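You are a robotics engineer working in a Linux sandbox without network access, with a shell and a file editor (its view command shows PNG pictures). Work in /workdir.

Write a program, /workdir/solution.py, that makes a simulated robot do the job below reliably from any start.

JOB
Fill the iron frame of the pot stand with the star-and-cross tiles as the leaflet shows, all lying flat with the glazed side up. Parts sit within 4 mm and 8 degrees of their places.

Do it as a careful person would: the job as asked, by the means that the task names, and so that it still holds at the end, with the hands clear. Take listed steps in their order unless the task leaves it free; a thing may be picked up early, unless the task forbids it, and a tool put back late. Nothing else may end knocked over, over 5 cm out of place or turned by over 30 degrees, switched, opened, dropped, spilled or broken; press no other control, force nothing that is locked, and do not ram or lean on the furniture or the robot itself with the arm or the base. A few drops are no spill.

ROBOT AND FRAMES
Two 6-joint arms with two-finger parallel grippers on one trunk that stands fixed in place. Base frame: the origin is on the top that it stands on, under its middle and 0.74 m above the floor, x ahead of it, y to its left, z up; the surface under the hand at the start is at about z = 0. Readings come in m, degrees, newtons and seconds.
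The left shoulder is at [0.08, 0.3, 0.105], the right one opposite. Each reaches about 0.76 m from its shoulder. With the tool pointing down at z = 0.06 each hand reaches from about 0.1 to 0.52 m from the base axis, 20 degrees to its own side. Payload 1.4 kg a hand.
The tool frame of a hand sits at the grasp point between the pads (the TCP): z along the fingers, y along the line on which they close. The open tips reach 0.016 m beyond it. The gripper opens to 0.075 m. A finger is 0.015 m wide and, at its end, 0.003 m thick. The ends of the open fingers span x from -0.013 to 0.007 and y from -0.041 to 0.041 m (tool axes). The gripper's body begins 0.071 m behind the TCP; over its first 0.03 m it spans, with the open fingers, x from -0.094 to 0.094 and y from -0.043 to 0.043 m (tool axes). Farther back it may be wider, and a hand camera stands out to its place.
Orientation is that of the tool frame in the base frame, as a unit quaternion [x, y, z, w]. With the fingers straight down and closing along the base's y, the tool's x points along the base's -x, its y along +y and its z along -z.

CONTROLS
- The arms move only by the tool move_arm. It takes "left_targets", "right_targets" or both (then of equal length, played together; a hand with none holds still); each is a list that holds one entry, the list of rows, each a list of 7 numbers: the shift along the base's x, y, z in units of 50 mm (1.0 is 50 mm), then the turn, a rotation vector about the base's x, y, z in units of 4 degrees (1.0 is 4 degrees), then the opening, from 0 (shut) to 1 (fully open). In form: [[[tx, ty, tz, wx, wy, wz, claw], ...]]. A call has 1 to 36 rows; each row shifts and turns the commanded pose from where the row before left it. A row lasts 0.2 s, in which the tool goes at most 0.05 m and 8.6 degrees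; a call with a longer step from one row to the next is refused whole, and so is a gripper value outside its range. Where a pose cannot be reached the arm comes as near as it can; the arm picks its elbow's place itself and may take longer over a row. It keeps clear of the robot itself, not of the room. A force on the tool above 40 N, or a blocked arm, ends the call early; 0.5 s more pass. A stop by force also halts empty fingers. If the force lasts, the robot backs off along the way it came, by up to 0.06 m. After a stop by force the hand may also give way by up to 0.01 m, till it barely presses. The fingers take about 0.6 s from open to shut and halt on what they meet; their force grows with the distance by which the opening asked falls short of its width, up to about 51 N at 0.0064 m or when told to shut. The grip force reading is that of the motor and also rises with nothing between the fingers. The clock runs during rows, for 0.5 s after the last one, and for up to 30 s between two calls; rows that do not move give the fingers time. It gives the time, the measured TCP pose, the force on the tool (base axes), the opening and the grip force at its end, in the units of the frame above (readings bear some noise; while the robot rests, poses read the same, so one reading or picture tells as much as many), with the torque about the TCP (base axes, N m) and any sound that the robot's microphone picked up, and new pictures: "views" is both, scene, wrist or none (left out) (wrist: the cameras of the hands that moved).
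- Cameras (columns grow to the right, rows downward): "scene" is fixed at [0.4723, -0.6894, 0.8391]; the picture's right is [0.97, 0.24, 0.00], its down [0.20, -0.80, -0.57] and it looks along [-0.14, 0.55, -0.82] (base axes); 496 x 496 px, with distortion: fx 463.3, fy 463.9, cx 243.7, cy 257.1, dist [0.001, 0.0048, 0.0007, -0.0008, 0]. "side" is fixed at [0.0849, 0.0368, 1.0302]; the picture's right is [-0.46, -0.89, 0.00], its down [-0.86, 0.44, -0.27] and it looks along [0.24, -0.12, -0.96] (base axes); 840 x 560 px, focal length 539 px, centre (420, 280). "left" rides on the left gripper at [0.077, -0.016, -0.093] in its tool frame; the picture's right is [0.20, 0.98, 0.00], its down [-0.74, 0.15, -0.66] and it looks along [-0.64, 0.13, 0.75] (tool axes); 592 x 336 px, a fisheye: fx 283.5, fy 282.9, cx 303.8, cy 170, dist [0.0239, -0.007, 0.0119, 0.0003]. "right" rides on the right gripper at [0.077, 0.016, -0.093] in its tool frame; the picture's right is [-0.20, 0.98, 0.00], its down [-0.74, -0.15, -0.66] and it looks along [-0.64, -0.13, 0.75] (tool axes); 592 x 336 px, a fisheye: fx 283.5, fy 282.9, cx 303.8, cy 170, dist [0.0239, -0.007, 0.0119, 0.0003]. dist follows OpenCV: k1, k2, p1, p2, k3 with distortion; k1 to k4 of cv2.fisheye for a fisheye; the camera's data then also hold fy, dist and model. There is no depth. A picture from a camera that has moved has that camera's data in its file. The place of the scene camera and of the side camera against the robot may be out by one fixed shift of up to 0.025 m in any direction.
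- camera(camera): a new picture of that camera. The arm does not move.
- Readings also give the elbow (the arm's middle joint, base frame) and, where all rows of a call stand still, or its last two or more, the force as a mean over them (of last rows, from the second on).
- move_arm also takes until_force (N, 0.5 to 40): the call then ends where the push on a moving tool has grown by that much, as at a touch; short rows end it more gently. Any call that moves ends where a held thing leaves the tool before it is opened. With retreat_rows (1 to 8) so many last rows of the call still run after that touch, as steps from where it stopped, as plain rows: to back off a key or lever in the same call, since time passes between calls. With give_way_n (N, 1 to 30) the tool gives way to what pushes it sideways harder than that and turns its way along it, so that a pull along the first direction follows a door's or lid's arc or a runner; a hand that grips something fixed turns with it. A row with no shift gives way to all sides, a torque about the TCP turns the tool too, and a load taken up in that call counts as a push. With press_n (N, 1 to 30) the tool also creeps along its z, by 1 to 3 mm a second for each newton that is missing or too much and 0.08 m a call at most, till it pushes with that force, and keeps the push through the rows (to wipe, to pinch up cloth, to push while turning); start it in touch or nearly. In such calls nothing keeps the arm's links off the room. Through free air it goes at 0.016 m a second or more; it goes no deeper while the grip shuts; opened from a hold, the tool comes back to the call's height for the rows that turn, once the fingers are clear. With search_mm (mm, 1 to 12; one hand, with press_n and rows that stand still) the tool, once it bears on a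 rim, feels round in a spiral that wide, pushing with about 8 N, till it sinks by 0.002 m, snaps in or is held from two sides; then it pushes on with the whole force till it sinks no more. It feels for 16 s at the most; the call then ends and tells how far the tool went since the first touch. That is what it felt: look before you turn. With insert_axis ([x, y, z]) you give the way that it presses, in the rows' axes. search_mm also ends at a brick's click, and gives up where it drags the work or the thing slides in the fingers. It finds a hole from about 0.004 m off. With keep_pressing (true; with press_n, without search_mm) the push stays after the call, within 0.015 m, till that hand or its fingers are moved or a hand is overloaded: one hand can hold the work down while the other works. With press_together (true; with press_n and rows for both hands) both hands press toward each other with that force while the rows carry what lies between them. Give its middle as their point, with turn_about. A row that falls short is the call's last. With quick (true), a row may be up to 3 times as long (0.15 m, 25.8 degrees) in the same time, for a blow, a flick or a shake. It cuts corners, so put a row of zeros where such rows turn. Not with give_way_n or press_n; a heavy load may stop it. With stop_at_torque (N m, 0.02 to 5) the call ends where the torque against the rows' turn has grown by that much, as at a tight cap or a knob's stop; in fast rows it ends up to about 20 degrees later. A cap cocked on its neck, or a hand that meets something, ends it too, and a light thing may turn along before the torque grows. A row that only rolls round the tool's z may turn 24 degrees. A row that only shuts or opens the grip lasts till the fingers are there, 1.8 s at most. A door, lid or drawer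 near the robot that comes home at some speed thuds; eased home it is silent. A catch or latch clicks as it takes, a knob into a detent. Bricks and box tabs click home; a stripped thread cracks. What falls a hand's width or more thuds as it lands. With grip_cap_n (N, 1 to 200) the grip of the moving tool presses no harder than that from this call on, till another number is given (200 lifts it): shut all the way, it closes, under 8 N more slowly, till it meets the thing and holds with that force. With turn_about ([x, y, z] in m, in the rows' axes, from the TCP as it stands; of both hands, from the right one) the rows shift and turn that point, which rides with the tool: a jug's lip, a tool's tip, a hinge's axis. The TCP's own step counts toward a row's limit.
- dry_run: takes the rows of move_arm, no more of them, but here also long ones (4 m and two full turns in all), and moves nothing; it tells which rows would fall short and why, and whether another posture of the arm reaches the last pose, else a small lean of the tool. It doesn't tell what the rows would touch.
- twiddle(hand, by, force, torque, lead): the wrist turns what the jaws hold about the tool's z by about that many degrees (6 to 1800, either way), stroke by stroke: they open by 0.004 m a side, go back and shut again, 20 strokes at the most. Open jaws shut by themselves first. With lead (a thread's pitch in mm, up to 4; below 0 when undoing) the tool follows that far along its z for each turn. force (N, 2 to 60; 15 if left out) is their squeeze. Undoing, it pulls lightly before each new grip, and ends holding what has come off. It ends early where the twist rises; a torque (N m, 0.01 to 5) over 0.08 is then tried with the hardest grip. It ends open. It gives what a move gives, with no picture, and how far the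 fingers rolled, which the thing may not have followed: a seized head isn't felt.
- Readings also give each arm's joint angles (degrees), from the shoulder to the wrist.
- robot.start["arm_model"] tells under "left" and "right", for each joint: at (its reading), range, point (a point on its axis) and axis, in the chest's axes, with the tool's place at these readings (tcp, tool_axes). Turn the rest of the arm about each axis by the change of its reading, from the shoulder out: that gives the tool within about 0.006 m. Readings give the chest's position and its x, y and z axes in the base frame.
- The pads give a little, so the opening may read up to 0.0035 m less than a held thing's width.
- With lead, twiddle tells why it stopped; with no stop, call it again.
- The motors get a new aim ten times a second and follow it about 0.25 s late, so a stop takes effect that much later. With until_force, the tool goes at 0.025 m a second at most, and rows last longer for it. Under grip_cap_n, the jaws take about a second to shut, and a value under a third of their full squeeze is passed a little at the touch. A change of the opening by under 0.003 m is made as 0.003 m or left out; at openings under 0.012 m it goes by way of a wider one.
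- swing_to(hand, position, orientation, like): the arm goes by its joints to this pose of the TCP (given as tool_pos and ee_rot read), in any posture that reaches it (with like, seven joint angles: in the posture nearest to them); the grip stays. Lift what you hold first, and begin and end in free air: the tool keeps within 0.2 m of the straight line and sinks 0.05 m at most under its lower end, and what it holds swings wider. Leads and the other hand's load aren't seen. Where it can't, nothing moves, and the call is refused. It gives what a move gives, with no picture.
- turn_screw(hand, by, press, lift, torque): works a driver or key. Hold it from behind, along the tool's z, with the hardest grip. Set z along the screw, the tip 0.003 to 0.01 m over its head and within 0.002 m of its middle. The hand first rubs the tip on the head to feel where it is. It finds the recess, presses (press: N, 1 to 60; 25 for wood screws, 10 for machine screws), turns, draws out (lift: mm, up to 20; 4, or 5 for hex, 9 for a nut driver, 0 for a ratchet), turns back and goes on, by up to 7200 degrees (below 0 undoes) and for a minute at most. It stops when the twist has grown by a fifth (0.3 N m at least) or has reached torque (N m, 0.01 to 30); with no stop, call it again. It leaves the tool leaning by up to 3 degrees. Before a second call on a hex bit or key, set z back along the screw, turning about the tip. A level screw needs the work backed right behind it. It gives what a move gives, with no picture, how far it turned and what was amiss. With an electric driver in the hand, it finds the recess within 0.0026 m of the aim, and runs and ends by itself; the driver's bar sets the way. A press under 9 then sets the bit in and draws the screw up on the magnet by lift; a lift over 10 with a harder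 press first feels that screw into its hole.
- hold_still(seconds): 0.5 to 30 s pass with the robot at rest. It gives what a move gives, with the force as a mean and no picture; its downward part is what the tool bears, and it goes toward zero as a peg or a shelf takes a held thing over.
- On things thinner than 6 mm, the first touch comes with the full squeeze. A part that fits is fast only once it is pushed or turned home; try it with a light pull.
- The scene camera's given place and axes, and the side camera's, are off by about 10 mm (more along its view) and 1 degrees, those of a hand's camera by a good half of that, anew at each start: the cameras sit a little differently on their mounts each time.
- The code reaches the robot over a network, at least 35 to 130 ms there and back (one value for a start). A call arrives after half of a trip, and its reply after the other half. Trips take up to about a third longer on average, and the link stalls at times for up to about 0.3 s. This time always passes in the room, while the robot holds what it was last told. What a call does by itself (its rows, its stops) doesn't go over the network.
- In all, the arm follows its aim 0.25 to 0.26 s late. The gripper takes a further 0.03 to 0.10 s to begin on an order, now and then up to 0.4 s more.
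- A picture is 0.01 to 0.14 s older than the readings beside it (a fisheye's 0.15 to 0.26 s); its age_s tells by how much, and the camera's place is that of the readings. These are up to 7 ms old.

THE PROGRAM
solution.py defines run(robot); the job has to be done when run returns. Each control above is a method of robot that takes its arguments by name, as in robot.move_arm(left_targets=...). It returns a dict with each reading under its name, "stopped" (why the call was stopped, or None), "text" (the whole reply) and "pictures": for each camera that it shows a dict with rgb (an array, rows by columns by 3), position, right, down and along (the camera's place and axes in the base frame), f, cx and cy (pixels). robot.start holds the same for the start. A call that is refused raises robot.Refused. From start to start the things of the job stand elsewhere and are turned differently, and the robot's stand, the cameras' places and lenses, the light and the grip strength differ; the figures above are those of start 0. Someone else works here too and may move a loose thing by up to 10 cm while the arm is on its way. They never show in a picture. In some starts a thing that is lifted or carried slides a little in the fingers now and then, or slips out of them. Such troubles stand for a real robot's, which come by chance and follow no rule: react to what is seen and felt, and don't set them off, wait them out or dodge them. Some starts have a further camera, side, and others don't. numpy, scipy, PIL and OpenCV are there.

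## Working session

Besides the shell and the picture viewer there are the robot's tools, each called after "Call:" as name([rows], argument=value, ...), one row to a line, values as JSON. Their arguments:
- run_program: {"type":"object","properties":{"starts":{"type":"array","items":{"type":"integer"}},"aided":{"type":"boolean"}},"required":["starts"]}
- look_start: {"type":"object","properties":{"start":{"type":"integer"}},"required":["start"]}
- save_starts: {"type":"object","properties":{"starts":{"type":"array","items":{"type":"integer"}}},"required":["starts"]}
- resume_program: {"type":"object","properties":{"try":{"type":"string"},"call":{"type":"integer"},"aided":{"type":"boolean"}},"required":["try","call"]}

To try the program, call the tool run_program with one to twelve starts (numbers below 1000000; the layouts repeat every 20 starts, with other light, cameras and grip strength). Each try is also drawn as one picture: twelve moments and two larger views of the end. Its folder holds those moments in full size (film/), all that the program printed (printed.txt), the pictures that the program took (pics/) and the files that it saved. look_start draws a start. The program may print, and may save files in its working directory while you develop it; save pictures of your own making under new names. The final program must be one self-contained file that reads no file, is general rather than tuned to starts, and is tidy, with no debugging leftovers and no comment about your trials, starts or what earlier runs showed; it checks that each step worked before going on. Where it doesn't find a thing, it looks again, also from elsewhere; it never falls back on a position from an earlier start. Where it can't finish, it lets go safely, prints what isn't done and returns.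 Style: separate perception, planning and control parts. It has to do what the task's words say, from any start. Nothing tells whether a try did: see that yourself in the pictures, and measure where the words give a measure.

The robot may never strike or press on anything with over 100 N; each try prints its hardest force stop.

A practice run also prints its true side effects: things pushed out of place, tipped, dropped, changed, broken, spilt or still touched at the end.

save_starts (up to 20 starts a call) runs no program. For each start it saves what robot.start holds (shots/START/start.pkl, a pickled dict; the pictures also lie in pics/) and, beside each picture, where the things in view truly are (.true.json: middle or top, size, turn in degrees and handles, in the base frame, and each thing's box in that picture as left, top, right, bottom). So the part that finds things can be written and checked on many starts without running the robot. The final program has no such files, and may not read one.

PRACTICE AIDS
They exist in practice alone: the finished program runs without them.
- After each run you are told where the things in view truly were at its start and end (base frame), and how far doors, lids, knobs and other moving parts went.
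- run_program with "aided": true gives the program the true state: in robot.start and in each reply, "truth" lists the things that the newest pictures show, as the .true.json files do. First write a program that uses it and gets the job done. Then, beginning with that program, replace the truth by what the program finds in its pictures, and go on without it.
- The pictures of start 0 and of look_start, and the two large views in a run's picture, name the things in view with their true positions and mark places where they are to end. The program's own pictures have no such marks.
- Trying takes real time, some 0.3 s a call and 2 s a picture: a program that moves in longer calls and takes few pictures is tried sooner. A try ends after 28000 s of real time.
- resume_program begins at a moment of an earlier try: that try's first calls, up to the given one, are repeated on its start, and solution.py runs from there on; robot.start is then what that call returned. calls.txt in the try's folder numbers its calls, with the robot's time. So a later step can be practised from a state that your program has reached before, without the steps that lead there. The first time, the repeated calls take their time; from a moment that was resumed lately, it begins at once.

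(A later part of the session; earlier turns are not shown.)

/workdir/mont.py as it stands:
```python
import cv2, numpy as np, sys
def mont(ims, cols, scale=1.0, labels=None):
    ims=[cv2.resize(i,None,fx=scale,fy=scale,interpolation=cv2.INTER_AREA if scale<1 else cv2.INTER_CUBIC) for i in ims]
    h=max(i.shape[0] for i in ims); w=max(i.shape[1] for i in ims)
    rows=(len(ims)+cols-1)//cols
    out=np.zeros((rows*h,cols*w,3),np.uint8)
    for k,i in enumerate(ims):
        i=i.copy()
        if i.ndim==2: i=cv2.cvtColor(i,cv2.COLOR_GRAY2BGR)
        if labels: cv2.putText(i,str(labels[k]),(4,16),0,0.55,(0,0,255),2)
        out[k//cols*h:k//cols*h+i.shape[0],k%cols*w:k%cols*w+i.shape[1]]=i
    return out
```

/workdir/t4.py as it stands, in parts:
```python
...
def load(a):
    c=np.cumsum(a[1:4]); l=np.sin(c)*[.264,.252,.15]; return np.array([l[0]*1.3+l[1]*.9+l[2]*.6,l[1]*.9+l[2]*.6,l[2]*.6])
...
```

```bash
cd /workdir; cat exp/per.py; cat dev.py; cat fing2.py
```

```text
import cv2
from scipy.optimize import least_squares
def twist(v):
    return pose(Rot.from_rotvec(v[3:]).as_matrix(), v[:3])
def untwist(T):
    return np.r_[T[:3,3], Rot.from_matrix(T[:3,:3]).as_rotvec()]
inv=np.linalg.inv
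def apply(T,P): return P@T[:3,:3].T+T[:3,3]
class View:
    def __init__(s,pic,T=None):
        s.rgb=pic['rgb'].astype(np.float32); s.grey=s.rgb.mean(2)
        s.f=np.array([pic['f'],pic.get('fy',pic['f'])]); s.c=np.array([pic['cx'],pic['cy']]); s.k=np.array(pic['dist'])
        s.T=T if T is not None else pose(Rot.from_matrix(np.c_[pic['right'],pic['down'],pic['along']]).as_matrix(),pic['position'])
        s.free=np.zeros(s.grey.shape,np.float32); s.free[2:-2,2:-2]=1
    def pix(s,P):
        r=np.hypot(P[...,0],P[...,1])+1e-12; t=np.arctan2(r,P[...,2]); u=t*t; k=s.k
        return P[...,:2]*(t*(1+u*(k[0]+u*(k[1]+u*(k[2]+u*k[3]))))/r)[...,None]*s.f+s.c
    def ray(s,uv):
        d=(np.asarray(uv,float)-s.c)/s.f; td=np.linalg.norm(d,axis=-1)+1e-12; t=td.copy(); k=s.k
        for _ in range(8): u=t*t; t=td/(1+u*(k[0]+u*(k[1]+u*(k[2]+u*k[3]))))
        return np.concatenate([d*(np.sin(t)/td)[...,None],np.cos(t)[...,None]],-1)
def sample(img,uv,interp=cv2.INTER_LINEAR):
    return cv2.remap(img,np.ascontiguousarray(uv,np.float32),None,interp)
PITCH=0.072; INSET=0.0006; GRID=0.0005
def inset(P,d):
    e=np.roll(P,-1,0)-P; e/=np.linalg.norm(e,axis=1)[:,None]; n=np.c_[-e[:,1],e[:,0]]; m=np.roll(n,1,0)
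    return P+d*(n+m)/(1+(n*m).sum(1))[:,None]
def outline(kind,ins=INSET):
    R=PITCH/2; a=R/np.sqrt(2); b=R-a
    q=np.array([[R,0],[a,b],[a,a] if kind=='star' else [b,b],[b,a]])
    full=np.concatenate([q@turn(2,k*np.pi/2)[:2,:2].T for k in range(4)])
    P={'edge':full[:9],'corner':np.r_[full[:5],[[0,0]]]}.get(kind,full)
    return inset(P,ins)
# pattern parameters in mm: disc, eye disc, petal(r0,r1,w), eye petal(r0,r1,w), bud(r0,r1,w), power
PAT={'star':[5.2,2.7,7,31.5,4.5,12,26,2,17,23,1.2,1.0],'cross':[5.2,2.7,7,32,6,12.5,26.5,2,0,0,0,1.0]}
def pattern(kind,X,Y,par=None):
    par=par if par is not None else PAT['star' if kind=='star' else 'cross']
    n=8 if kind=='star' else 4; r=np.hypot(X,Y)*1000; th=np.arctan2(Y,X); w=2*np.pi/n
    def petal(r0,r1,hw,ph=0):
        t=(th+ph+w/2)%w-w/2; u=r*np.cos(t); v=np.abs(r*np.sin(t)); s=(u-r0)/(r1-r0)
        return np.where((s>0)&(s<1),hw*np.abs(np.sin(np.pi*s))**par[11]-v,-1)
    A=np.maximum(par[0]-r,petal(*par[2:5]))
    if kind=='star': A=np.maximum(A,petal(*par[8:11],w/2))
    B=np.maximum(par[1]-r,petal(*par[5:8]))
    return A,B
class Model:
    def __init__(s,kind,par=None,ins=INSET):
        s.kind=kind; s.outline=outline(kind,ins); up=4
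        lo=np.floor(s.outline.min(0)/GRID)-8; hi=np.ceil(s.outline.max(0)/GRID)+8
        xs,ys=[np.arange(a,b+1)*GRID for a,b in zip(lo,hi)]
        fine=[(v[:,None]+(np.arange(up)-(up-1)/2)*GRID/up).ravel() for v in (xs,ys)]
        X,Y=np.meshgrid(*fine); h=GRID/up
        D=poly_dist(s.outline,np.stack([X,Y],-1))
        A,B=pattern(kind,X,Y,par); soft=lambda d:np.clip(d/h+.5,0,1)
        I=soft(D); A=soft(A/1000); B=soft(B/1000)
        lay=np.stack([I*(1-A),I*(A-B),I*B,1-I],-1).astype(np.float32)
        s.layers=cv2.resize(lay,(len(xs),len(ys)),interpolation=cv2.INTER_AREA)
        X,Y=np.meshgrid(xs,ys); s.pts=np.stack([X,Y,0*X],-1); s.depth=poly_dist(s.outline,s.pts[...,:2])
        s.middle=s.pts[s.depth>0].mean(0)
def poly_dist(P,Q):
    best=np.full(Q.shape[:-1],np.inf); inside=np.zeros(Q.shape[:-1],bool)
    for a,b in zip(P,np.roll(P,-1,0)):
        e=b-a; dx=Q[...,0]-a[0]; dy=Q[...,1]-a[1]; t=np.clip((dx*e[0]+dy*e[1])/(e@e),0,1)
        best=np.minimum(best,np.hypot(dx-t*e[0],dy-t*e[1]))
        inside^=((dy>=0)!=(dy>=e[1]))&((dx*e[1]-dy*e[0])*e[1]<0)
    return np.where(inside,best,-best)
def blur(a,s): return cv2.GaussianBlur(a,(0,0),s) if s>0.05 else a
def fit_tile(view,m,T0,sigma,levels=(0.0018,0.0009,0.0),iters=4,soft=0.8,full=False):
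    T=T0.copy(); prior=np.diag(1/np.array(sigma)**2); C=inv(view.T)
    for lev in levels:
        M=C@T; J=(view.pix(apply(M,m.middle+np.eye(3)[:2]*GRID))-view.pix(apply(M,m.middle))).T
        cov=soft**2*inv(J.T@J+1e-3*np.eye(2))+np.eye(2)*((lev/GRID)**2+0.02)
        k=int(min(3*np.sqrt(cov.trace()),20))+1; g=np.stack(np.meshgrid(np.arange(-k,k+1),np.arange(-k,k+1)),-1)
        ker=np.exp(-.5*np.einsum('...i,ij,...j',g,inv(cov),g)).astype(np.float32); ker/=ker.sum()
        W=cv2.filter2D(m.layers,-1,ker,borderType=cv2.BORDER_REPLICATE); Wy,Wx=np.gradient(W,GRID,axis=(0,1))
        width=np.sqrt(cov.trace()/2); step=max(1,int(width)); sub=np.zeros(m.depth.shape,bool); sub[::step,::step]=True
        ring=((m.depth<-0.0006)&(m.depth>-0.0025)).astype(np.float32); ringb=blur(ring,3)+1e-6
        for it in range(iters):
            M=C@T; uv=view.pix(apply(M,m.pts)); raw=sample(view.rgb,uv); free=blur(sample(view.free,uv),lev/GRID)
            I=blur(raw,lev/GRID); sel=sub&(m.depth>-0.0006)&(free>0.9)
            if sel.sum()<60: return None
            out=(blur(raw*ring[...,None],3)/ringb[...,None])[sel]
            P=m.pts[sel]; d=(P-m.middle)[:,:2]/0.03
            basis=np.c_[np.ones(len(d)),d,d**2,d[:,0]*d[:,1]]
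            w=W[sel]; A=(w[:,:3,None]*basis[:,None]).reshape(len(d),-1); y=I[sel]-w[:,3:]*out
            wt=1/(1+6*w[:,3])
            ridge=np.diag(np.tile([1e-3,.3,.3,1,1,1],3))
            for _ in range(2):
                AtA=inv((A.T*wt)@A+ridge); coef=AtA@((A.T*wt)@y); res=y-A@coef; e2=(res**2).mean(1); s2=np.median(e2)+1
                wt=1/(1+6*w[:,3])/(1+e2/(6*s2))
            col=np.concatenate([np.einsum('nb,lbc->nlc',basis,coef.reshape(3,6,3)),out[:,None]],1)
            gx=np.einsum('nl,nlc->nc',Wx[sel],col); gy=np.einsum('nl,nlc->nc',Wy[sel],col)
            ray=P-inv(M)[:3,3]; G=np.stack([gx,gy,-(gx*ray[:,:1]+gy*ray[:,1:2])/ray[:,2:]],-1)
            Jc=-np.concatenate([G,np.cross(P[:,None],G)],-1)
            AtA=inv((A.T*wt)@A+ridge); Jf=Jc.reshape(len(d),-1); Jc=(Jf-A@(AtA@((A.T*wt)@Jf))).reshape(-1,6)
            ww=np.repeat(wt,3)/(s2*3*12*(width/step)**2)
            H=(Jc.T*ww)@Jc; grad=(Jc.T*ww)@res.ravel()
            dx=np.linalg.solve(H+prior,grad-prior@untwist(inv(T0)@T)); T=T@twist(dx)
            if np.abs(dx[:3]).max()<3e-5 and np.abs(dx[3:]).max()<1e-3: break
    ins=w[:,3]<.2; B=basis[ins]; flat=I[sel][ins]-B@np.linalg.lstsq(B,I[sel][ins],rcond=None)[0]
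    score=1-e2[ins].mean()/(flat**2).mean()
    r=dict(T=T,H=H,g=grad-H@dx,score=score,col=coef.reshape(3,6,3)[:,0],seen=sel.sum()/(sub&(m.depth>-0.0006)).sum(),rms=np.sqrt(s2),px=np.sqrt(abs(np.linalg.det(J)))/GRID/1000)
    if full: r.update(raw=raw,res=res,wt=wt,sel=sel)
    return r
def find_edges(view,A,B,reach,img=None):
    """A points, B points a bit further along the edge (camera frame); bright side on the left in the picture."""
    uv=view.pix(A); t=view.pix(B)-uv; t/=np.linalg.norm(t,axis=1)[:,None]+1e-12; n=np.c_[t[:,1],-t[:,0]]
    st=np.arange(-reach-2,reach+2.01,0.5); at=uv[:,None]+st[None,:,None]*n[:,None]
    prof=sum(sample(view.grey if img is None else img,at+k*t[:,None]) for k in (-1,0,1))/3
    prof=cv2.GaussianBlur(prof,(7,1),1.0)
    g=prof[:,2:]-prof[:,:-2]; rel=g/(prof[:,:-2]+25)
    j=rel[:,3:-3].argmax(1)+3; i=np.arange(len(uv))
    for _ in range(3): j=np.clip(j+(g[i,j+1]>g[i,j])*1-(g[i,j-1]>np.maximum(g[i,j],g[i,j+1]))*1,2,g.shape[1]-3)
    a,b,c=g[i,j-1],g[i,j],g[i,j+1]; off=st[j+1]+0.5*np.clip((c-a)/(2*np.maximum(2*b-a-c,1e-6)),-1,1)
    hit=uv+off[:,None]*n; ok=sample(view.free,hit[None])[0]>0.99
    return hit,n,b*ok,prof[i,np.maximum(j-4,0)]
def flat(x,y,z,yaw): return pose(turn(2,yaw),(x,y,z))
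def truth_pose(t):
    k=t['name'].split()[1]; k='frame' if 'frame' in t['name'] else k
    T=flat(*t['centre'][:2],t['foot_top_z'][1] if k!='frame' else 0,np.radians(t['yaw']))
    if k in('edge','corner'): o=outline(k); T=T@pose(p=np.r_[-(o.min(0)+o.max(0))/2,0])
    return k,T
HALF=0.0845; RIM=0.018; INNER=0.0725; FLOOR=0.006
def frame_points(eye,half=HALF,inner=INNER,rim=RIM,floor=FLOOR,far=False):
    A=[];B=[];K=[]
    for k in range(4):
        R=turn(2,k*np.pi/2); e=R.T@eye
        for kind,x,z,sg,L in ((0 if e[0]>half else 1,half,0 if e[0]>half else rim,-1,half),(2 if e[0]>inner else 3,inner,rim if e[0]>inner else floor,1,inner-0.012)):
            if kind==3 and not far: continue
            y=np.linspace(-L+.003,L-.003,40); P=np.c_[0*y+x,y,0*y+z]
            A.append(P@R.T); B.append((P+[0,sg*1e-3,0])@R.T); K+=[kind]*40
    return np.concatenate(A),np.concatenate(B),np.array(K)
def fit_frame(view,T0,sigma,reaches=(24,14,8,4,2,2)):
    T=T0.copy(); C=inv(view.T); prior=np.diag(1/np.array(sigma)**2)
    for reach in reaches:
        A,B,K=frame_points(inv(C@T)[:3,3]); hit,n,g,dark=find_edges(view,apply(C@T,A),apply(C@T,B),reach)
        ok=(g>6)&(dark<70)
        if reach>8: ok&=K<2
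        if ok.sum()<15: return None
        A,hit,n,K=A[ok],hit[ok],n[ok],K[ok]
        for it in range(5):
            f=lambda v:((hit-view.pix(apply(C@T@twist(v),A)))*n).sum(1)
            r=f(np.zeros(6)); J=np.stack([(r-f(e*1e-5))/1e-5 for e in np.eye(6)],1)
            sc=max(0.25,reach/(3+2*it)); w=1/(1+(r/sc)**2)**2/(4*sc**2)
            H=(J.T*w)@J; gr=(J.T*w)@r; dx=np.linalg.solve(H+prior,gr-prior@untwist(inv(T0)@T)); T=T@twist(dx)
    return dict(T=T,H=H,g=gr-H@dx,n=(np.abs(r)<.7).sum(),hit=hit,nn=n,r=r,K=K,A=A)
SECT=[(16.5,-6.5,6.7,2.6),(-12,-31,8,7),(-52,-62,9,27),(-70,-62,12,28)]
def hide(view,P,grow=2):
    cv2.fillConvexPoly(view.free,cv2.convexHull(view.pix(P).round().astype(np.int32)),0)
def mask_fingers(v,X,opening,grow=3):
    for sg in (1,-1):
        S=[np.array([[x,sg*(y+opening*500),z] for x in (a,b) for y in (0,w)])/1000 for z,a,b,w in SECT]
        for a,b in zip(S,S[1:]): hide(v,apply(inv(X),np.r_[a,b]))
    v.free[285:]=0
    v.free=cv2.erode(v.free,np.ones((2*grow+1,)*2,np.uint8))
exec(open('/workdir/exp/kin.py').read()); exec(open('/workdir/exp/per.py').read())
from mont import mont
np.set_printoptions(precision=2,suppress=True,linewidth=200)
def loadviews(path,side='right'):
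    st,L=pickle.load(open(path,'rb')); out=[]
    for i,e in enumerate(L):
        if side in e['rep']['pictures'] and not e.get('cam'):
            v=View(e['rep']['pictures'][side]); v.i=i; v.tag=e['tag']; v.rep=e['rep']; v.open=e['rep'][side+'_gripper_width']
            v.tool=pose(Rot.from_quat(e['rep'][side+'_ee_rot']).as_matrix(),e['rep'][side+'_tool_pos']); out.append(v)
    return st,out
def draw(im,uv,col=(0,0,255),sc=1,closed=True):
    cv2.polylines(im,[np.round(((uv+.5)*sc-.5)*16).astype(np.int32)],closed,col,1,cv2.LINE_AA,4)
def big(v,sc=1): return cv2.resize(np.clip(v.rgb,0,255).astype(np.uint8)[...,::-1],None,fx=sc,fy=sc,interpolation=cv2.INTER_CUBIC)
def dense(P,n=6): return np.concatenate([np.linspace(a,b,n,endpoint=False) for a,b in zip(P,np.roll(P,-1,0))])
def o3(o,z=0): return np.c_[o,np.full(len(o),z)]
from dev import *
from fing import nominal
# vertices (x, y outward from inner face, z) mm
V0=dict(tin=[5,0,16],tout=[5,2.2,15.5],tfar=[-3,0,16],kinkA=[5,7,-6],shA=[5,27,-42],farA=[-14,0,-45],kinkB=[5,7,-6],shB=[5,27,-42],farB=[-14,0,-45],baseB=[8,26,-56],tfarA=[-3,0,16])
# chains in picture order with bright on the left (right camera); finger A is +y
CH=[(1,'farA','tfarA',24),(1,'tfarA','tin',4),(1,'tin','tout',2),(1,'tout','kinkA',12),(1,'kinkA','shA',24),(-1,'baseB','shB',8),(-1,'shB','kinkB',24),(-1,'kinkB','tout',12),(-1,'tout','tin',2),(-1,'tin','tfar',6),(-1,'tfar','farB',24)]
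keys=list(V0)
def points(V,opening,side):
    A=[];B=[];K=[]
    for c,(sg,a,b,n) in enumerate(CH):
        t=(np.arange(n)+.5)/n if n>2 else np.array([.45,.55]); t=0.08+0.84*t if n>2 else t
        for out,tt in ((A,t),(B,t+(0.01 if side=='right' else -0.01))):
            P=(np.array(V[a])[None]*(1-tt[:,None])+np.array(V[b])[None]*tt[:,None])/1000
            P[:,1]=(P[:,1]+opening/2)*sg*(1 if side=='right' else -1); out.append(P)
        K+=[c]*n
    return np.concatenate(A),np.concatenate(B),np.array(K)
def fitcam(views,V,side,X,reaches):
    X0=nominal(side); prior=np.diag(1/np.array([.004]*3+[.012]*3)**2)
    for reach in reaches:
        obs=[]
        for v in views:
            A,B,K=points(V,v.open,side); hit,n,g,dark=find_edges(v,apply(inv(X),A),apply(inv(X),B),reach)
            ok=(g>12)&(dark<70)
            if v.open<0.06: ok&=~np.isin(K,[0,1])
            if v.open<0.01: ok&=~np.isin(K,[2,8,9,10])
            obs.append((v,ok,A[ok],hit[ok],n[ok]))
        for it in range(5):
            f=lambda d:np.concatenate([((h-v.pix(apply(inv(X@twist(d)),A)))*n).sum(1) for v,ok,A,h,n in obs])
            r=f(np.zeros(6)); J=np.stack([(r-f(e*1e-5))/1e-5 for e in np.eye(6)],1)
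            sc=max(0.4,reach/(2+2*it)); w=1/(1+(r/sc)**2)**2/(4*sc**2)
            X=X@twist(np.linalg.solve((J.T*w)@J+prior,(J.T*w)@r-prior@untwist(inv(X0)@X)))
    return X,obs,r
def groups():
    G=[]
    for s in range(20):
        st=pickle.load(open(f'shots/{s}/start.pkl','rb'))
        for side in ('left','right'):
            v=View(st['pictures'][side]); v.open=st[side+'_gripper_width']; vs=[v]
            if side=='right' and s in(2,5,6,14,1):
                vs+=[u for u in loadviews(f'runs/00{3 if s==1 else 4}_start{s}/log.pkl')[1] if u.tag=='grip' or u.i>103 and s!=1]
            G.append([s,side,vs,nominal(side)])
    return G
if __name__=='__main__':
    G=groups(); V={k:np.array(v,float) for k,v in V0.items()}
    for rnd,reaches in enumerate([(24,16,10),(16,10,6),(10,6,4),(6,4,2),(3,2),(2,2)]):
        O=[]
        for g in G:
            g[3],obs,r=fitcam(g[2],V,g[1],g[3],reaches); O.append(obs)
        x0=np.concatenate([V[k] for k in keys]); nv=len(x0)
        for it in range(4):
            def rg(x,g,obs,d):
                VV=dict(zip(keys,x.reshape(-1,3))); Xi=inv(g[3]@twist(d))
                return np.concatenate([((h-v.pix(apply(Xi,points(VV,v.open,g[1])[0][ok])))*n).sum(1) for v,ok,A,h,n in obs])
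            n=nv+6*len(G); H=np.zeros((n,n)); b=np.zeros(n); allr=[]
            for i,(g,obs) in enumerate(zip(G,O)):
                r=rg(x0,g,obs,np.zeros(6)); J=np.stack([(r-rg(x0+e*1e-2,g,obs,np.zeros(6)))/1e-2 for e in np.eye(nv)]+[(r-rg(x0,g,obs,e*1e-5))/1e-5 for e in np.eye(6)],1)
                sc=max(.3,reaches[-1]/4); w=1/(1+(r/sc)**2)**2/(4*sc**2); ix=np.r_[np.arange(nv),nv+6*i+np.arange(6)]
                H[np.ix_(ix,ix)]+=(J.T*w)@J; b[ix]+=(J.T*w)@r; pr=1/np.array([.003]*3+[.008]*3)**2
                H[ix[nv:],ix[nv:]]+=pr; b[ix[nv:]]-=pr*untwist(inv(nominal(g[1]))@g[3]); allr.append(r)
            xi=np.concatenate([V0[k] for k in keys]); pv=np.full(nv,1/8**2)
            for k in('farA','farB','baseB'): pv[3*keys.index(k)+2]=100
            for k in('tfar','tfarA'): pv[3*keys.index(k)+1]=1; pv[3*keys.index(k)+2]=.3
            H[np.arange(nv),np.arange(nv)]+=pv; b[:nv]-=pv*(x0-xi)
            d=np.linalg.solve(H,b); x0=x0+d[:nv]
            for i,g in enumerate(G): g[3]=g[3]@twist(d[nv+6*i:nv+6*i+6])
        V=dict(zip(keys,x0.reshape(-1,3))); print(rnd,np.median(np.abs(np.concatenate(allr))))
    sd=np.sqrt(np.diag(inv(H)))
    for i,k in enumerate(keys): print(k,V[k],sd[3*i:3*i+3])
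    D=np.array([untwist(g[3]@inv(nominal(g[1])))*0+np.r_[(g[3][:3,3]-nominal(g[1])[:3,3])*1000,Rot.from_matrix(g[3][:3,:3]@nominal(g[1])[:3,:3].T).as_rotvec(degrees=True)] for g in G])
    print('left',D[0::2].mean(0),D[0::2].std(0),'\nright',D[1::2].mean(0),D[1::2].std(0)); print([(g[0],g[1][0],len(r),(np.abs(r)<.5).sum().item()) for g,r in zip(G,allr)])
    pickle.dump((V,{(g[0],g[1]):g[3] for g in G}),open('v/fingers.pkl','wb'))
    ims=[]
    for g,k in [(G[11],1),(G[11],3),(G[11],4),(G[0],0),(G[3],0),(G[38],0)]:
        v=g[2][k]; im=big(v,2)
        for u in v.pix(apply(inv(g[3]),points(V,v.open,g[1])[0])): cv2.circle(im,tuple(np.round((u+.5)*2-.5).astype(int)),1,(0,0,255),-1)
        ims.append(im[200:660,200:1080])
    cv2.imwrite('v/a.png',mont(ims,2))
```

View /workdir/start0/pics/000_scene.png

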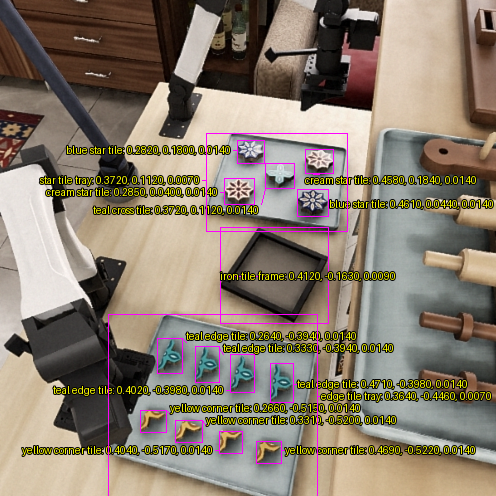

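View /workdir/start0/pics/000_side.png

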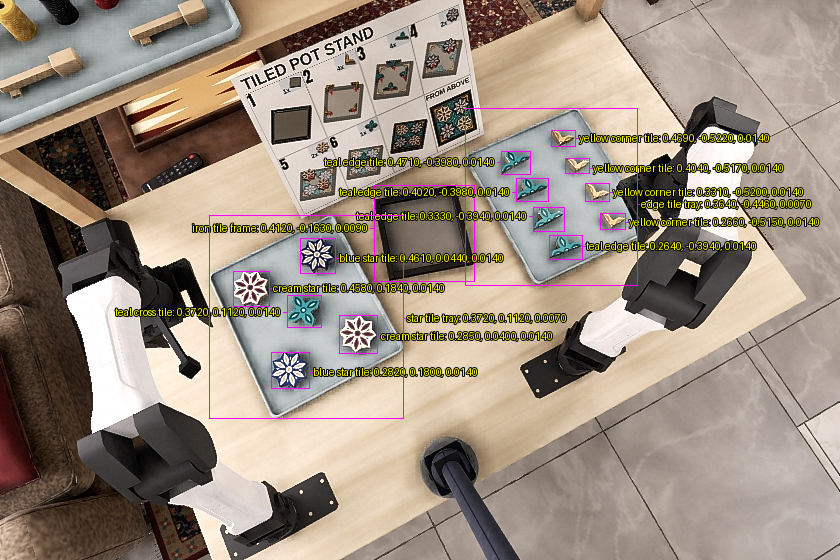

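```bash
cd /workdir; cat exp/e2.py; cat t2.py; cat t6.py; cat fing.py | head -30; ls runs/004_start2 runs/004_start2/pics | head -60
```

```text
def run(robot):
    a=Arm(robot,'right'); rng=np.random.default_rng(0)
    fr=[t for t in robot.start['truth'] if 'frame' in t['name']][0]['centre']
    try:
        a.go(down(0.27,-0.4,0.12))
        T0=down(fr[0]-0.01,fr[1],0.07); a.go(T0,hold=2); q0=a.ch.ik(T0)
        for name,amps,rep in (('d1',np.linspace(1.2,0.3,10),1),('d2',np.linspace(0.9,0.3,6),2),('d3',np.linspace(1.6,0.4,6),1)):
            for k in range(10):
                T=T0.copy(); T[:3,3]+=rng.uniform(-.004,.004,3)
                a.play(a.dither(T,amps,rep),tag=name,views='wrist' if name=='d1' and k<6 else 'none')
        for size in (0.3,0.5,0.6,0.7,0.8,1.0,1.5):
            for sg in (1,-1):
                a.play(a.dither(T0,np.linspace(1.2,0.3,10)),tag='centre')
                T=a.ch.fk(q0+np.radians(size*sg)*np.array([1,1,-1,1,1,1]))
                a.play([T],tag='step'); a.play([T]*3,tag='creep',views='wrist' if size==1.5 else 'none'); a.play([T0],tag='back')
        a.go(down(0.2,-0.33,0.12)); a.go(down(0.2,-0.33,0.08,yaw=-10,tilt=-10),hold=2)
        for g in (1,0.66,0.33,0.0,1):
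            a.play([a.T]*5,g=g,views='wrist',tag='grip')
        a.go(down(0.25,-0.33,0.1))
        for x,y,z,yaw,tilt in [(fr[0]-.04,fr[1],.1,0,0),(fr[0],fr[1]+.04,.08,70,0),(fr[0],fr[1]-.04,.08,-70,0),(.3,-.45,.1,-20,0),(.3,-.5,.07,-20,-10),(.38,-.5,.07,-20,10),(.3,-.5,.09,60,0),(.3,-.3,.1,0,0),(.28,-.02,.1,30,0),(.28,0.0,.06,30,0),(.36,0.0,.07,40,15)]:
            a.go(down(x,y,z,yaw,tilt),hold=3,views='wrist',tag='view')
    finally:
        save(robot)
from dev import *
M={k:Model(k) for k in ('star','cross','edge','corner')}
COL={'cream':[(225,220,212),(110,45,30),(25,25,100)],'blue':[(25,28,95),(225,225,222),(185,150,70)],'teal':[(45,125,130),(12,58,72),(150,195,200)],'yellow':[(200,155,60),(115,62,28),(230,220,195)]}
def feat(I):
    s=I.mean(-1)+25
    return np.stack([(I[...,0]-I[...,1])/s,(I[...,0]/2+I[...,1]/2-I[...,2])/s*.8,np.log(s)*.5],-1).astype(np.float32)
def roughmask(v):
    m=cv2.blur(v.rgb.max(2),(5,5))<48; m[:105]=0
    m=cv2.morphologyEx(m.astype(np.uint8),cv2.MORPH_OPEN,np.ones((7,7),np.uint8))
    n,lab=cv2.connectedComponents(m); keep=np.isin(lab,np.unique(lab[325,200:400]))&(lab>0)
    v.free[cv2.dilate(keep.astype(np.uint8),np.ones((15,15),np.uint8))>0]=0
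def search(v,m,col,T,rad=0.04):
    tp=feat(blur((m.layers@np.array(col+[(125,140,148)],np.float32)),1.5))[::2,::2]; n=int(rad*1000); p0=m.pts[0,0]
    X,Y=np.meshgrid(np.arange(-n,tp.shape[1]+n)*.001+p0[0],np.arange(-n,tp.shape[0]+n)*.001+p0[1]); best=(-1,None)
    for yaw in np.radians([-8,-4,0,4,8]):
        T1=T@pose(turn(2,yaw)); I=feat(blur(sample(v.rgb,v.pix(apply(inv(v.T)@T1,np.stack([X,Y,0*X],-1)))),.7))
        r=cv2.matchTemplate(I,tp,cv2.TM_CCOEFF_NORMED); _,mx,_,loc=cv2.minMaxLoc(r)
        if mx>best[0]: best=(mx,T1@pose(p=[(loc[0]-n)*.001,(loc[1]-n)*.001,0]))
    return best
if __name__=='__main__':
  out=[]
  for path in ['runs/003_start1/log.pkl']+[f'runs/004_start{s}/log.pkl' for s in (2,5,6,14)]:
    st,V=loadviews(path)
    for v in V:
        roughmask(v)
        for t in v.rep['truth']:
            k,T=truth_pose(t)
            if k not in M or np.linalg.norm((inv(v.T)@T)[:3,3])>0.21: continue
            c=t['name'].split()[0]; mx,T1=search(v,M[k],COL[c],T)
            if mx<0.5: continue
            t0=time.time(); f=fit_tile(v,M[k],T1,[.01,.01,.01,.06,.06,.1],full=True)
            if f is None: continue
            print(path[5:16],v.i,c,k,'ncc %.2f sc %.2f seen %.2f rms %.1f px %.1f t %.2f'%(mx,f['score'],f['seen'],f['rms'],f['px'],time.time()-t0),np.sqrt(np.diag(inv(f['H']+1e-3*np.eye(6))))*[1e3,1e3,1e3,57,57,57]) if len(out)%6==0 else 0
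            v2=View(v.rep['pictures']['right']); v2.free=v.free.astype(np.uint8); 
            if f['score']>.6 and f['seen']>.8 and f['px']>1.3: out.append((path,v.i,c,k,f['T'],f['raw'],f['px']))
  pickle.dump(out,open('v/fits.pkl','wb')); ims=[]
  for c,k in (('cream','star'),('blue','star'),('teal','cross'),('teal','edge'),('yellow','corner')):
    R=[o[5] for o in out if o[2:4]==(c,k)]; print(c,k,len(R))
    im=cv2.resize(np.median(R,0).astype(np.uint8)[...,::-1],None,fx=4,fy=4,interpolation=cv2.INTER_CUBIC)
    lay=cv2.resize(M[k].layers,None,fx=4,fy=4,interpolation=cv2.INTER_CUBIC).argmax(-1).astype(np.uint8)
    e=cv2.Canny(lay*60,10,20)>0; e[::2]=0; im[e]=(0,255,0); ims.append(im)
  cv2.imwrite('v/a.png',mont(ims,3))
from t3 import *
DQ={2:[-1.35,-0.99,2.22,-3.96,-1.62,-0.21],5:[-0.07,0.08,1.51,-2.09,0.5,-0.7],6:[0.18,1.01,0.19,-0.08,0.29,0.13],14:[0.97,1.61,-1.21,2.69,-0.73,1.76]}
D={}
for s in (2,5,6,14):
    st,V=loadviews(f'runs/004_start{s}/log.pkl'); ch=Chain(st['arm_model']['right'],np.array(st['chest position'])); out=[]; X=XS[s,'right']
    for v in V:
        mask_fingers(v,X,v.open); a=ch.ik(v.tool); v.T=ch.fk(a+np.radians(DQ[s]))@X
        for rnd in range(2):
          obs=[]
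          for t in v.rep['truth']:
            k,T=truth_pose(t); d=np.linalg.norm((inv(v.T)@T)[:3,3])
            if k=='frame' and d<.3:
                f=fit_frame(v,T,[.01,.01,.01,.06,.06,.1],(14,10,8,4,2,2))
                if f is None or f['n']<70: continue
            elif k in M and d<.33:
                mx,T1=search(v,M[k],COL[t['name'].split()[0]],T,0.02)
                if mx<0.55: continue
                f=fit_tile(v,M[k],T1,[.01,.01,.005,.03,.03,.1])
                if f is None or f['score']<.85 or f['seen']<.7: continue
            else: continue
            obs.append(dict(k=k,T=T,Z=inv(v.T)@f['T'],H=f['H'],key=tuple(t['centre'])))
          if not obs: break
          Ls=[np.linalg.cholesky(inv(inv(o['H']+np.eye(6))+np.diag(np.array([.0004,.0004,.0002,.002,.002,.005])**2))).T for o in obs]
          o=least_squares(lambda x:np.r_[np.concatenate([L@untwist(inv(b['Z'])@inv(v.T@twist(x))@b['T']) for L,b in zip(Ls,obs)]),x/.05],np.zeros(6),loss='soft_l1',f_scale=2); v.T=v.T@twist(o.x)
        if not obs: continue
        Tt=v.T@inv(X); out.append(dict(i=v.i,tag=v.tag,a=a,obs=obs,Tt=Tt))
        if s in (2,14): print(s,v.i,v.tag[:2],len(obs),'c%.0f'%o.cost,np.degrees(a).round(1),'dp',((Tt[:3,3]-v.tool[:3,3])*1000).round(1),'dr',Rot.from_matrix(Tt[:3,:3]@v.tool[:3,:3].T).as_rotvec(degrees=True),'dq',np.degrees(ch.ik(Tt)-a))
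    D[s]=(vars(ch),out)
pickle.dump(D,open('v/obs2.pkl','wb'))
from dev import *
def nominal(side):
    rv={'right':[-29.55,-36.25,96.82],'left':[-34.36,-27.98,74.72]}[side]
    return pose(Rot.from_rotvec(rv,degrees=True).as_matrix(),[0.077,0.016 if side=='right' else -0.016,-0.093])
if __name__=='__main__':
    st,V=loadviews('runs/004_start5/log.pkl'); g=[v for v in V if v.tag=='grip']
    X=nominal('right'); print(X)
    Rt=g[0].tool; print(inv(Rt)@g[0].T)
    s=pickle.load(open('shots/3/start.pkl','rb')); print(inv(pose(Rot.from_quat(s['left_ee_rot']).as_matrix(),s['left_tool_pos']))@View(s['pictures']['left']).T); print(nominal('left'))
    obs={'tipin':[(0,1,376.5,118),(0,-1,217,145.5),(2,1,321,126),(2,-1,265,136)],'tipout':[(0,1,381,116.5),(0,-1,211.5,145.5),(2,1,326,125),(2,-1,260,136)],
     'kink':[(0,1,407,152),(0,-1,190,181),(2,1,342,162),(2,-1,240,180)],'sh':[(0,1,502,239),(0,-1,128,262),(2,1,420,254),(2,-1,183,262)],'far':[(0,-1,222.5,160),(2,-1,272,152)],'sh2':[(0,1,510,257),(2,1,427,277)]}
    keys=list(obs)
    def res(x):
        Xc=X@twist(x[:6]); r=[x[:3]/0.003,x[3:6]/0.005]
        for i,k in enumerate(keys):
            P=x[6+3*i:9+3*i]
            for vi,sg,u,w in obs[k]: r.append(g[vi].pix(apply(inv(Xc),np.array([P[0],sg*(P[1]+g[vi].open/2),P[2]])))-[u,w])
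        r.append([(x[8]-0.016)/1e-4])
        return np.concatenate(r)
    o=least_squares(res,np.r_[np.zeros(6),np.tile([0,0,0.],len(keys))]); print(o.x[:6]*1000,o.fun.round(1))
    for i,k in enumerate(keys): print(k,o.x[6+3*i:9+3*i]*1000)
runs/004_start2:
calls.txt
film
film.png
log.pkl
pics
printed.txt
solution.py

runs/004_start2/pics:
000_left.json
000_left.png
000_right.json
000_right.png
000_scene.json
000_scene.png
000_side.json
000_side.png
003_right.json
003_right.png
005_right.json
005_right.png
006_right.json
006_right.png
008_right.json
008_right.png
009_right.json
009_right.png
011_right.json
011_right.png
107_right.json
107_right.png
111_right.json
111_right.png
116_right.json
116_right.png
117_right.json
117_right.png
118_right.json
118_right.png
120_right.json
120_right.png
121_right.json
121_right.png
123_right.json
123_right.png
124_right.json
124_right.png
126_right.json
126_right.png
127_right.json
127_right.png
128_right.json
128_right.png
130_right.json
130_right.png
131_right.json
131_right.png
132_right.json
132_right.png
```

```bash
cd /workdir; df -h . | tail -1; cat mont.py; python - <<'E'
import json,glob,pickle,numpy as np,cv2,os
from mont import mont
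ims=[]
for s in range(20):
    fs=sorted(glob.glob(f'shots/{s}/pics/*.true.json'))
    th={}
    for f in fs:
        d=json.load(open(f)); d=d if isinstance(d,list) else d.get('things',d)
        for t in d: th.setdefault(t['name'],t)
    if s==0: print(list(th)); print([ (k,v) for k,v in th.items() if 'tile' not in k and 'tray' not in k])
    ims.append(cv2.resize(cv2.imread(f'shots/{s}/pics/000_scene.png'),(330,330),interpolation=cv2.INTER_AREA))
cv2.imwrite('v/a.png',mont(ims,5))
E
cat tab.py
```

```text
/dev/vda        252G  1.7G   80G   3% /
import cv2, numpy as np, sys
def mont(ims, cols, scale=1.0, labels=None):
    ims=[cv2.resize(i,None,fx=scale,fy=scale,interpolation=cv2.INTER_AREA if scale<1 else cv2.INTER_CUBIC) for i in ims]
    h=max(i.shape[0] for i in ims); w=max(i.shape[1] for i in ims)
    rows=(len(ims)+cols-1)//cols
    out=np.zeros((rows*h,cols*w,3),np.uint8)
    for k,i in enumerate(ims):
        i=i.copy()
        if i.ndim==2: i=cv2.cvtColor(i,cv2.COLOR_GRAY2BGR)
        if labels: cv2.putText(i,str(labels[k]),(4,16),0,0.55,(0,0,255),2)
        out[k//cols*h:k//cols*h+i.shape[0],k%cols*w:k%cols*w+i.shape[1]]=i
    return out
['iron tile frame', 'teal edge tile', 'yellow corner tile', 'cream star tile', 'blue star tile', 'teal cross tile', 'star tile tray', 'edge tile tray']
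[]
import json,glob,pickle,numpy as np
for s in range(20):
    th={}
    for f in glob.glob(f'shots/{s}/pics/*.true.json'):
        for t in json.load(open(f))['things']:
            th[(t['name'],tuple(t['centre']))]=t
    st=pickle.load(open(f'shots/{s}/start.pkl','rb'))
    print(s,'L',st['left_tool_pos'],'R',st['right_tool_pos'],list(st['pictures']),len(th))
    print('   ',' | '.join(f"{k[0].split()[0]}{k[0].split()[-1][:2]} {k[1][0]:.3f},{k[1][1]:.3f},{k[1][2]:.3f} y{t['yaw']:.0f} s{t['size'][0]}" for k,t in sorted(th.items()) if 'tray' in k[0] or 'frame' in k[0]))
    if s<4:
        for k,t in sorted(th.items()): print('        ',k,t['yaw'],t['size'])
    print('    cams',{c:(p['position'].round(2).tolist(),p['rgb'].shape[:2],p['f']) for c,p in st['pictures'].items() if c in('scene','side')}, st['pictures']['left']['f'],st['pictures']['left']['cx'],st['pictures']['left']['rgb'].shape)
```

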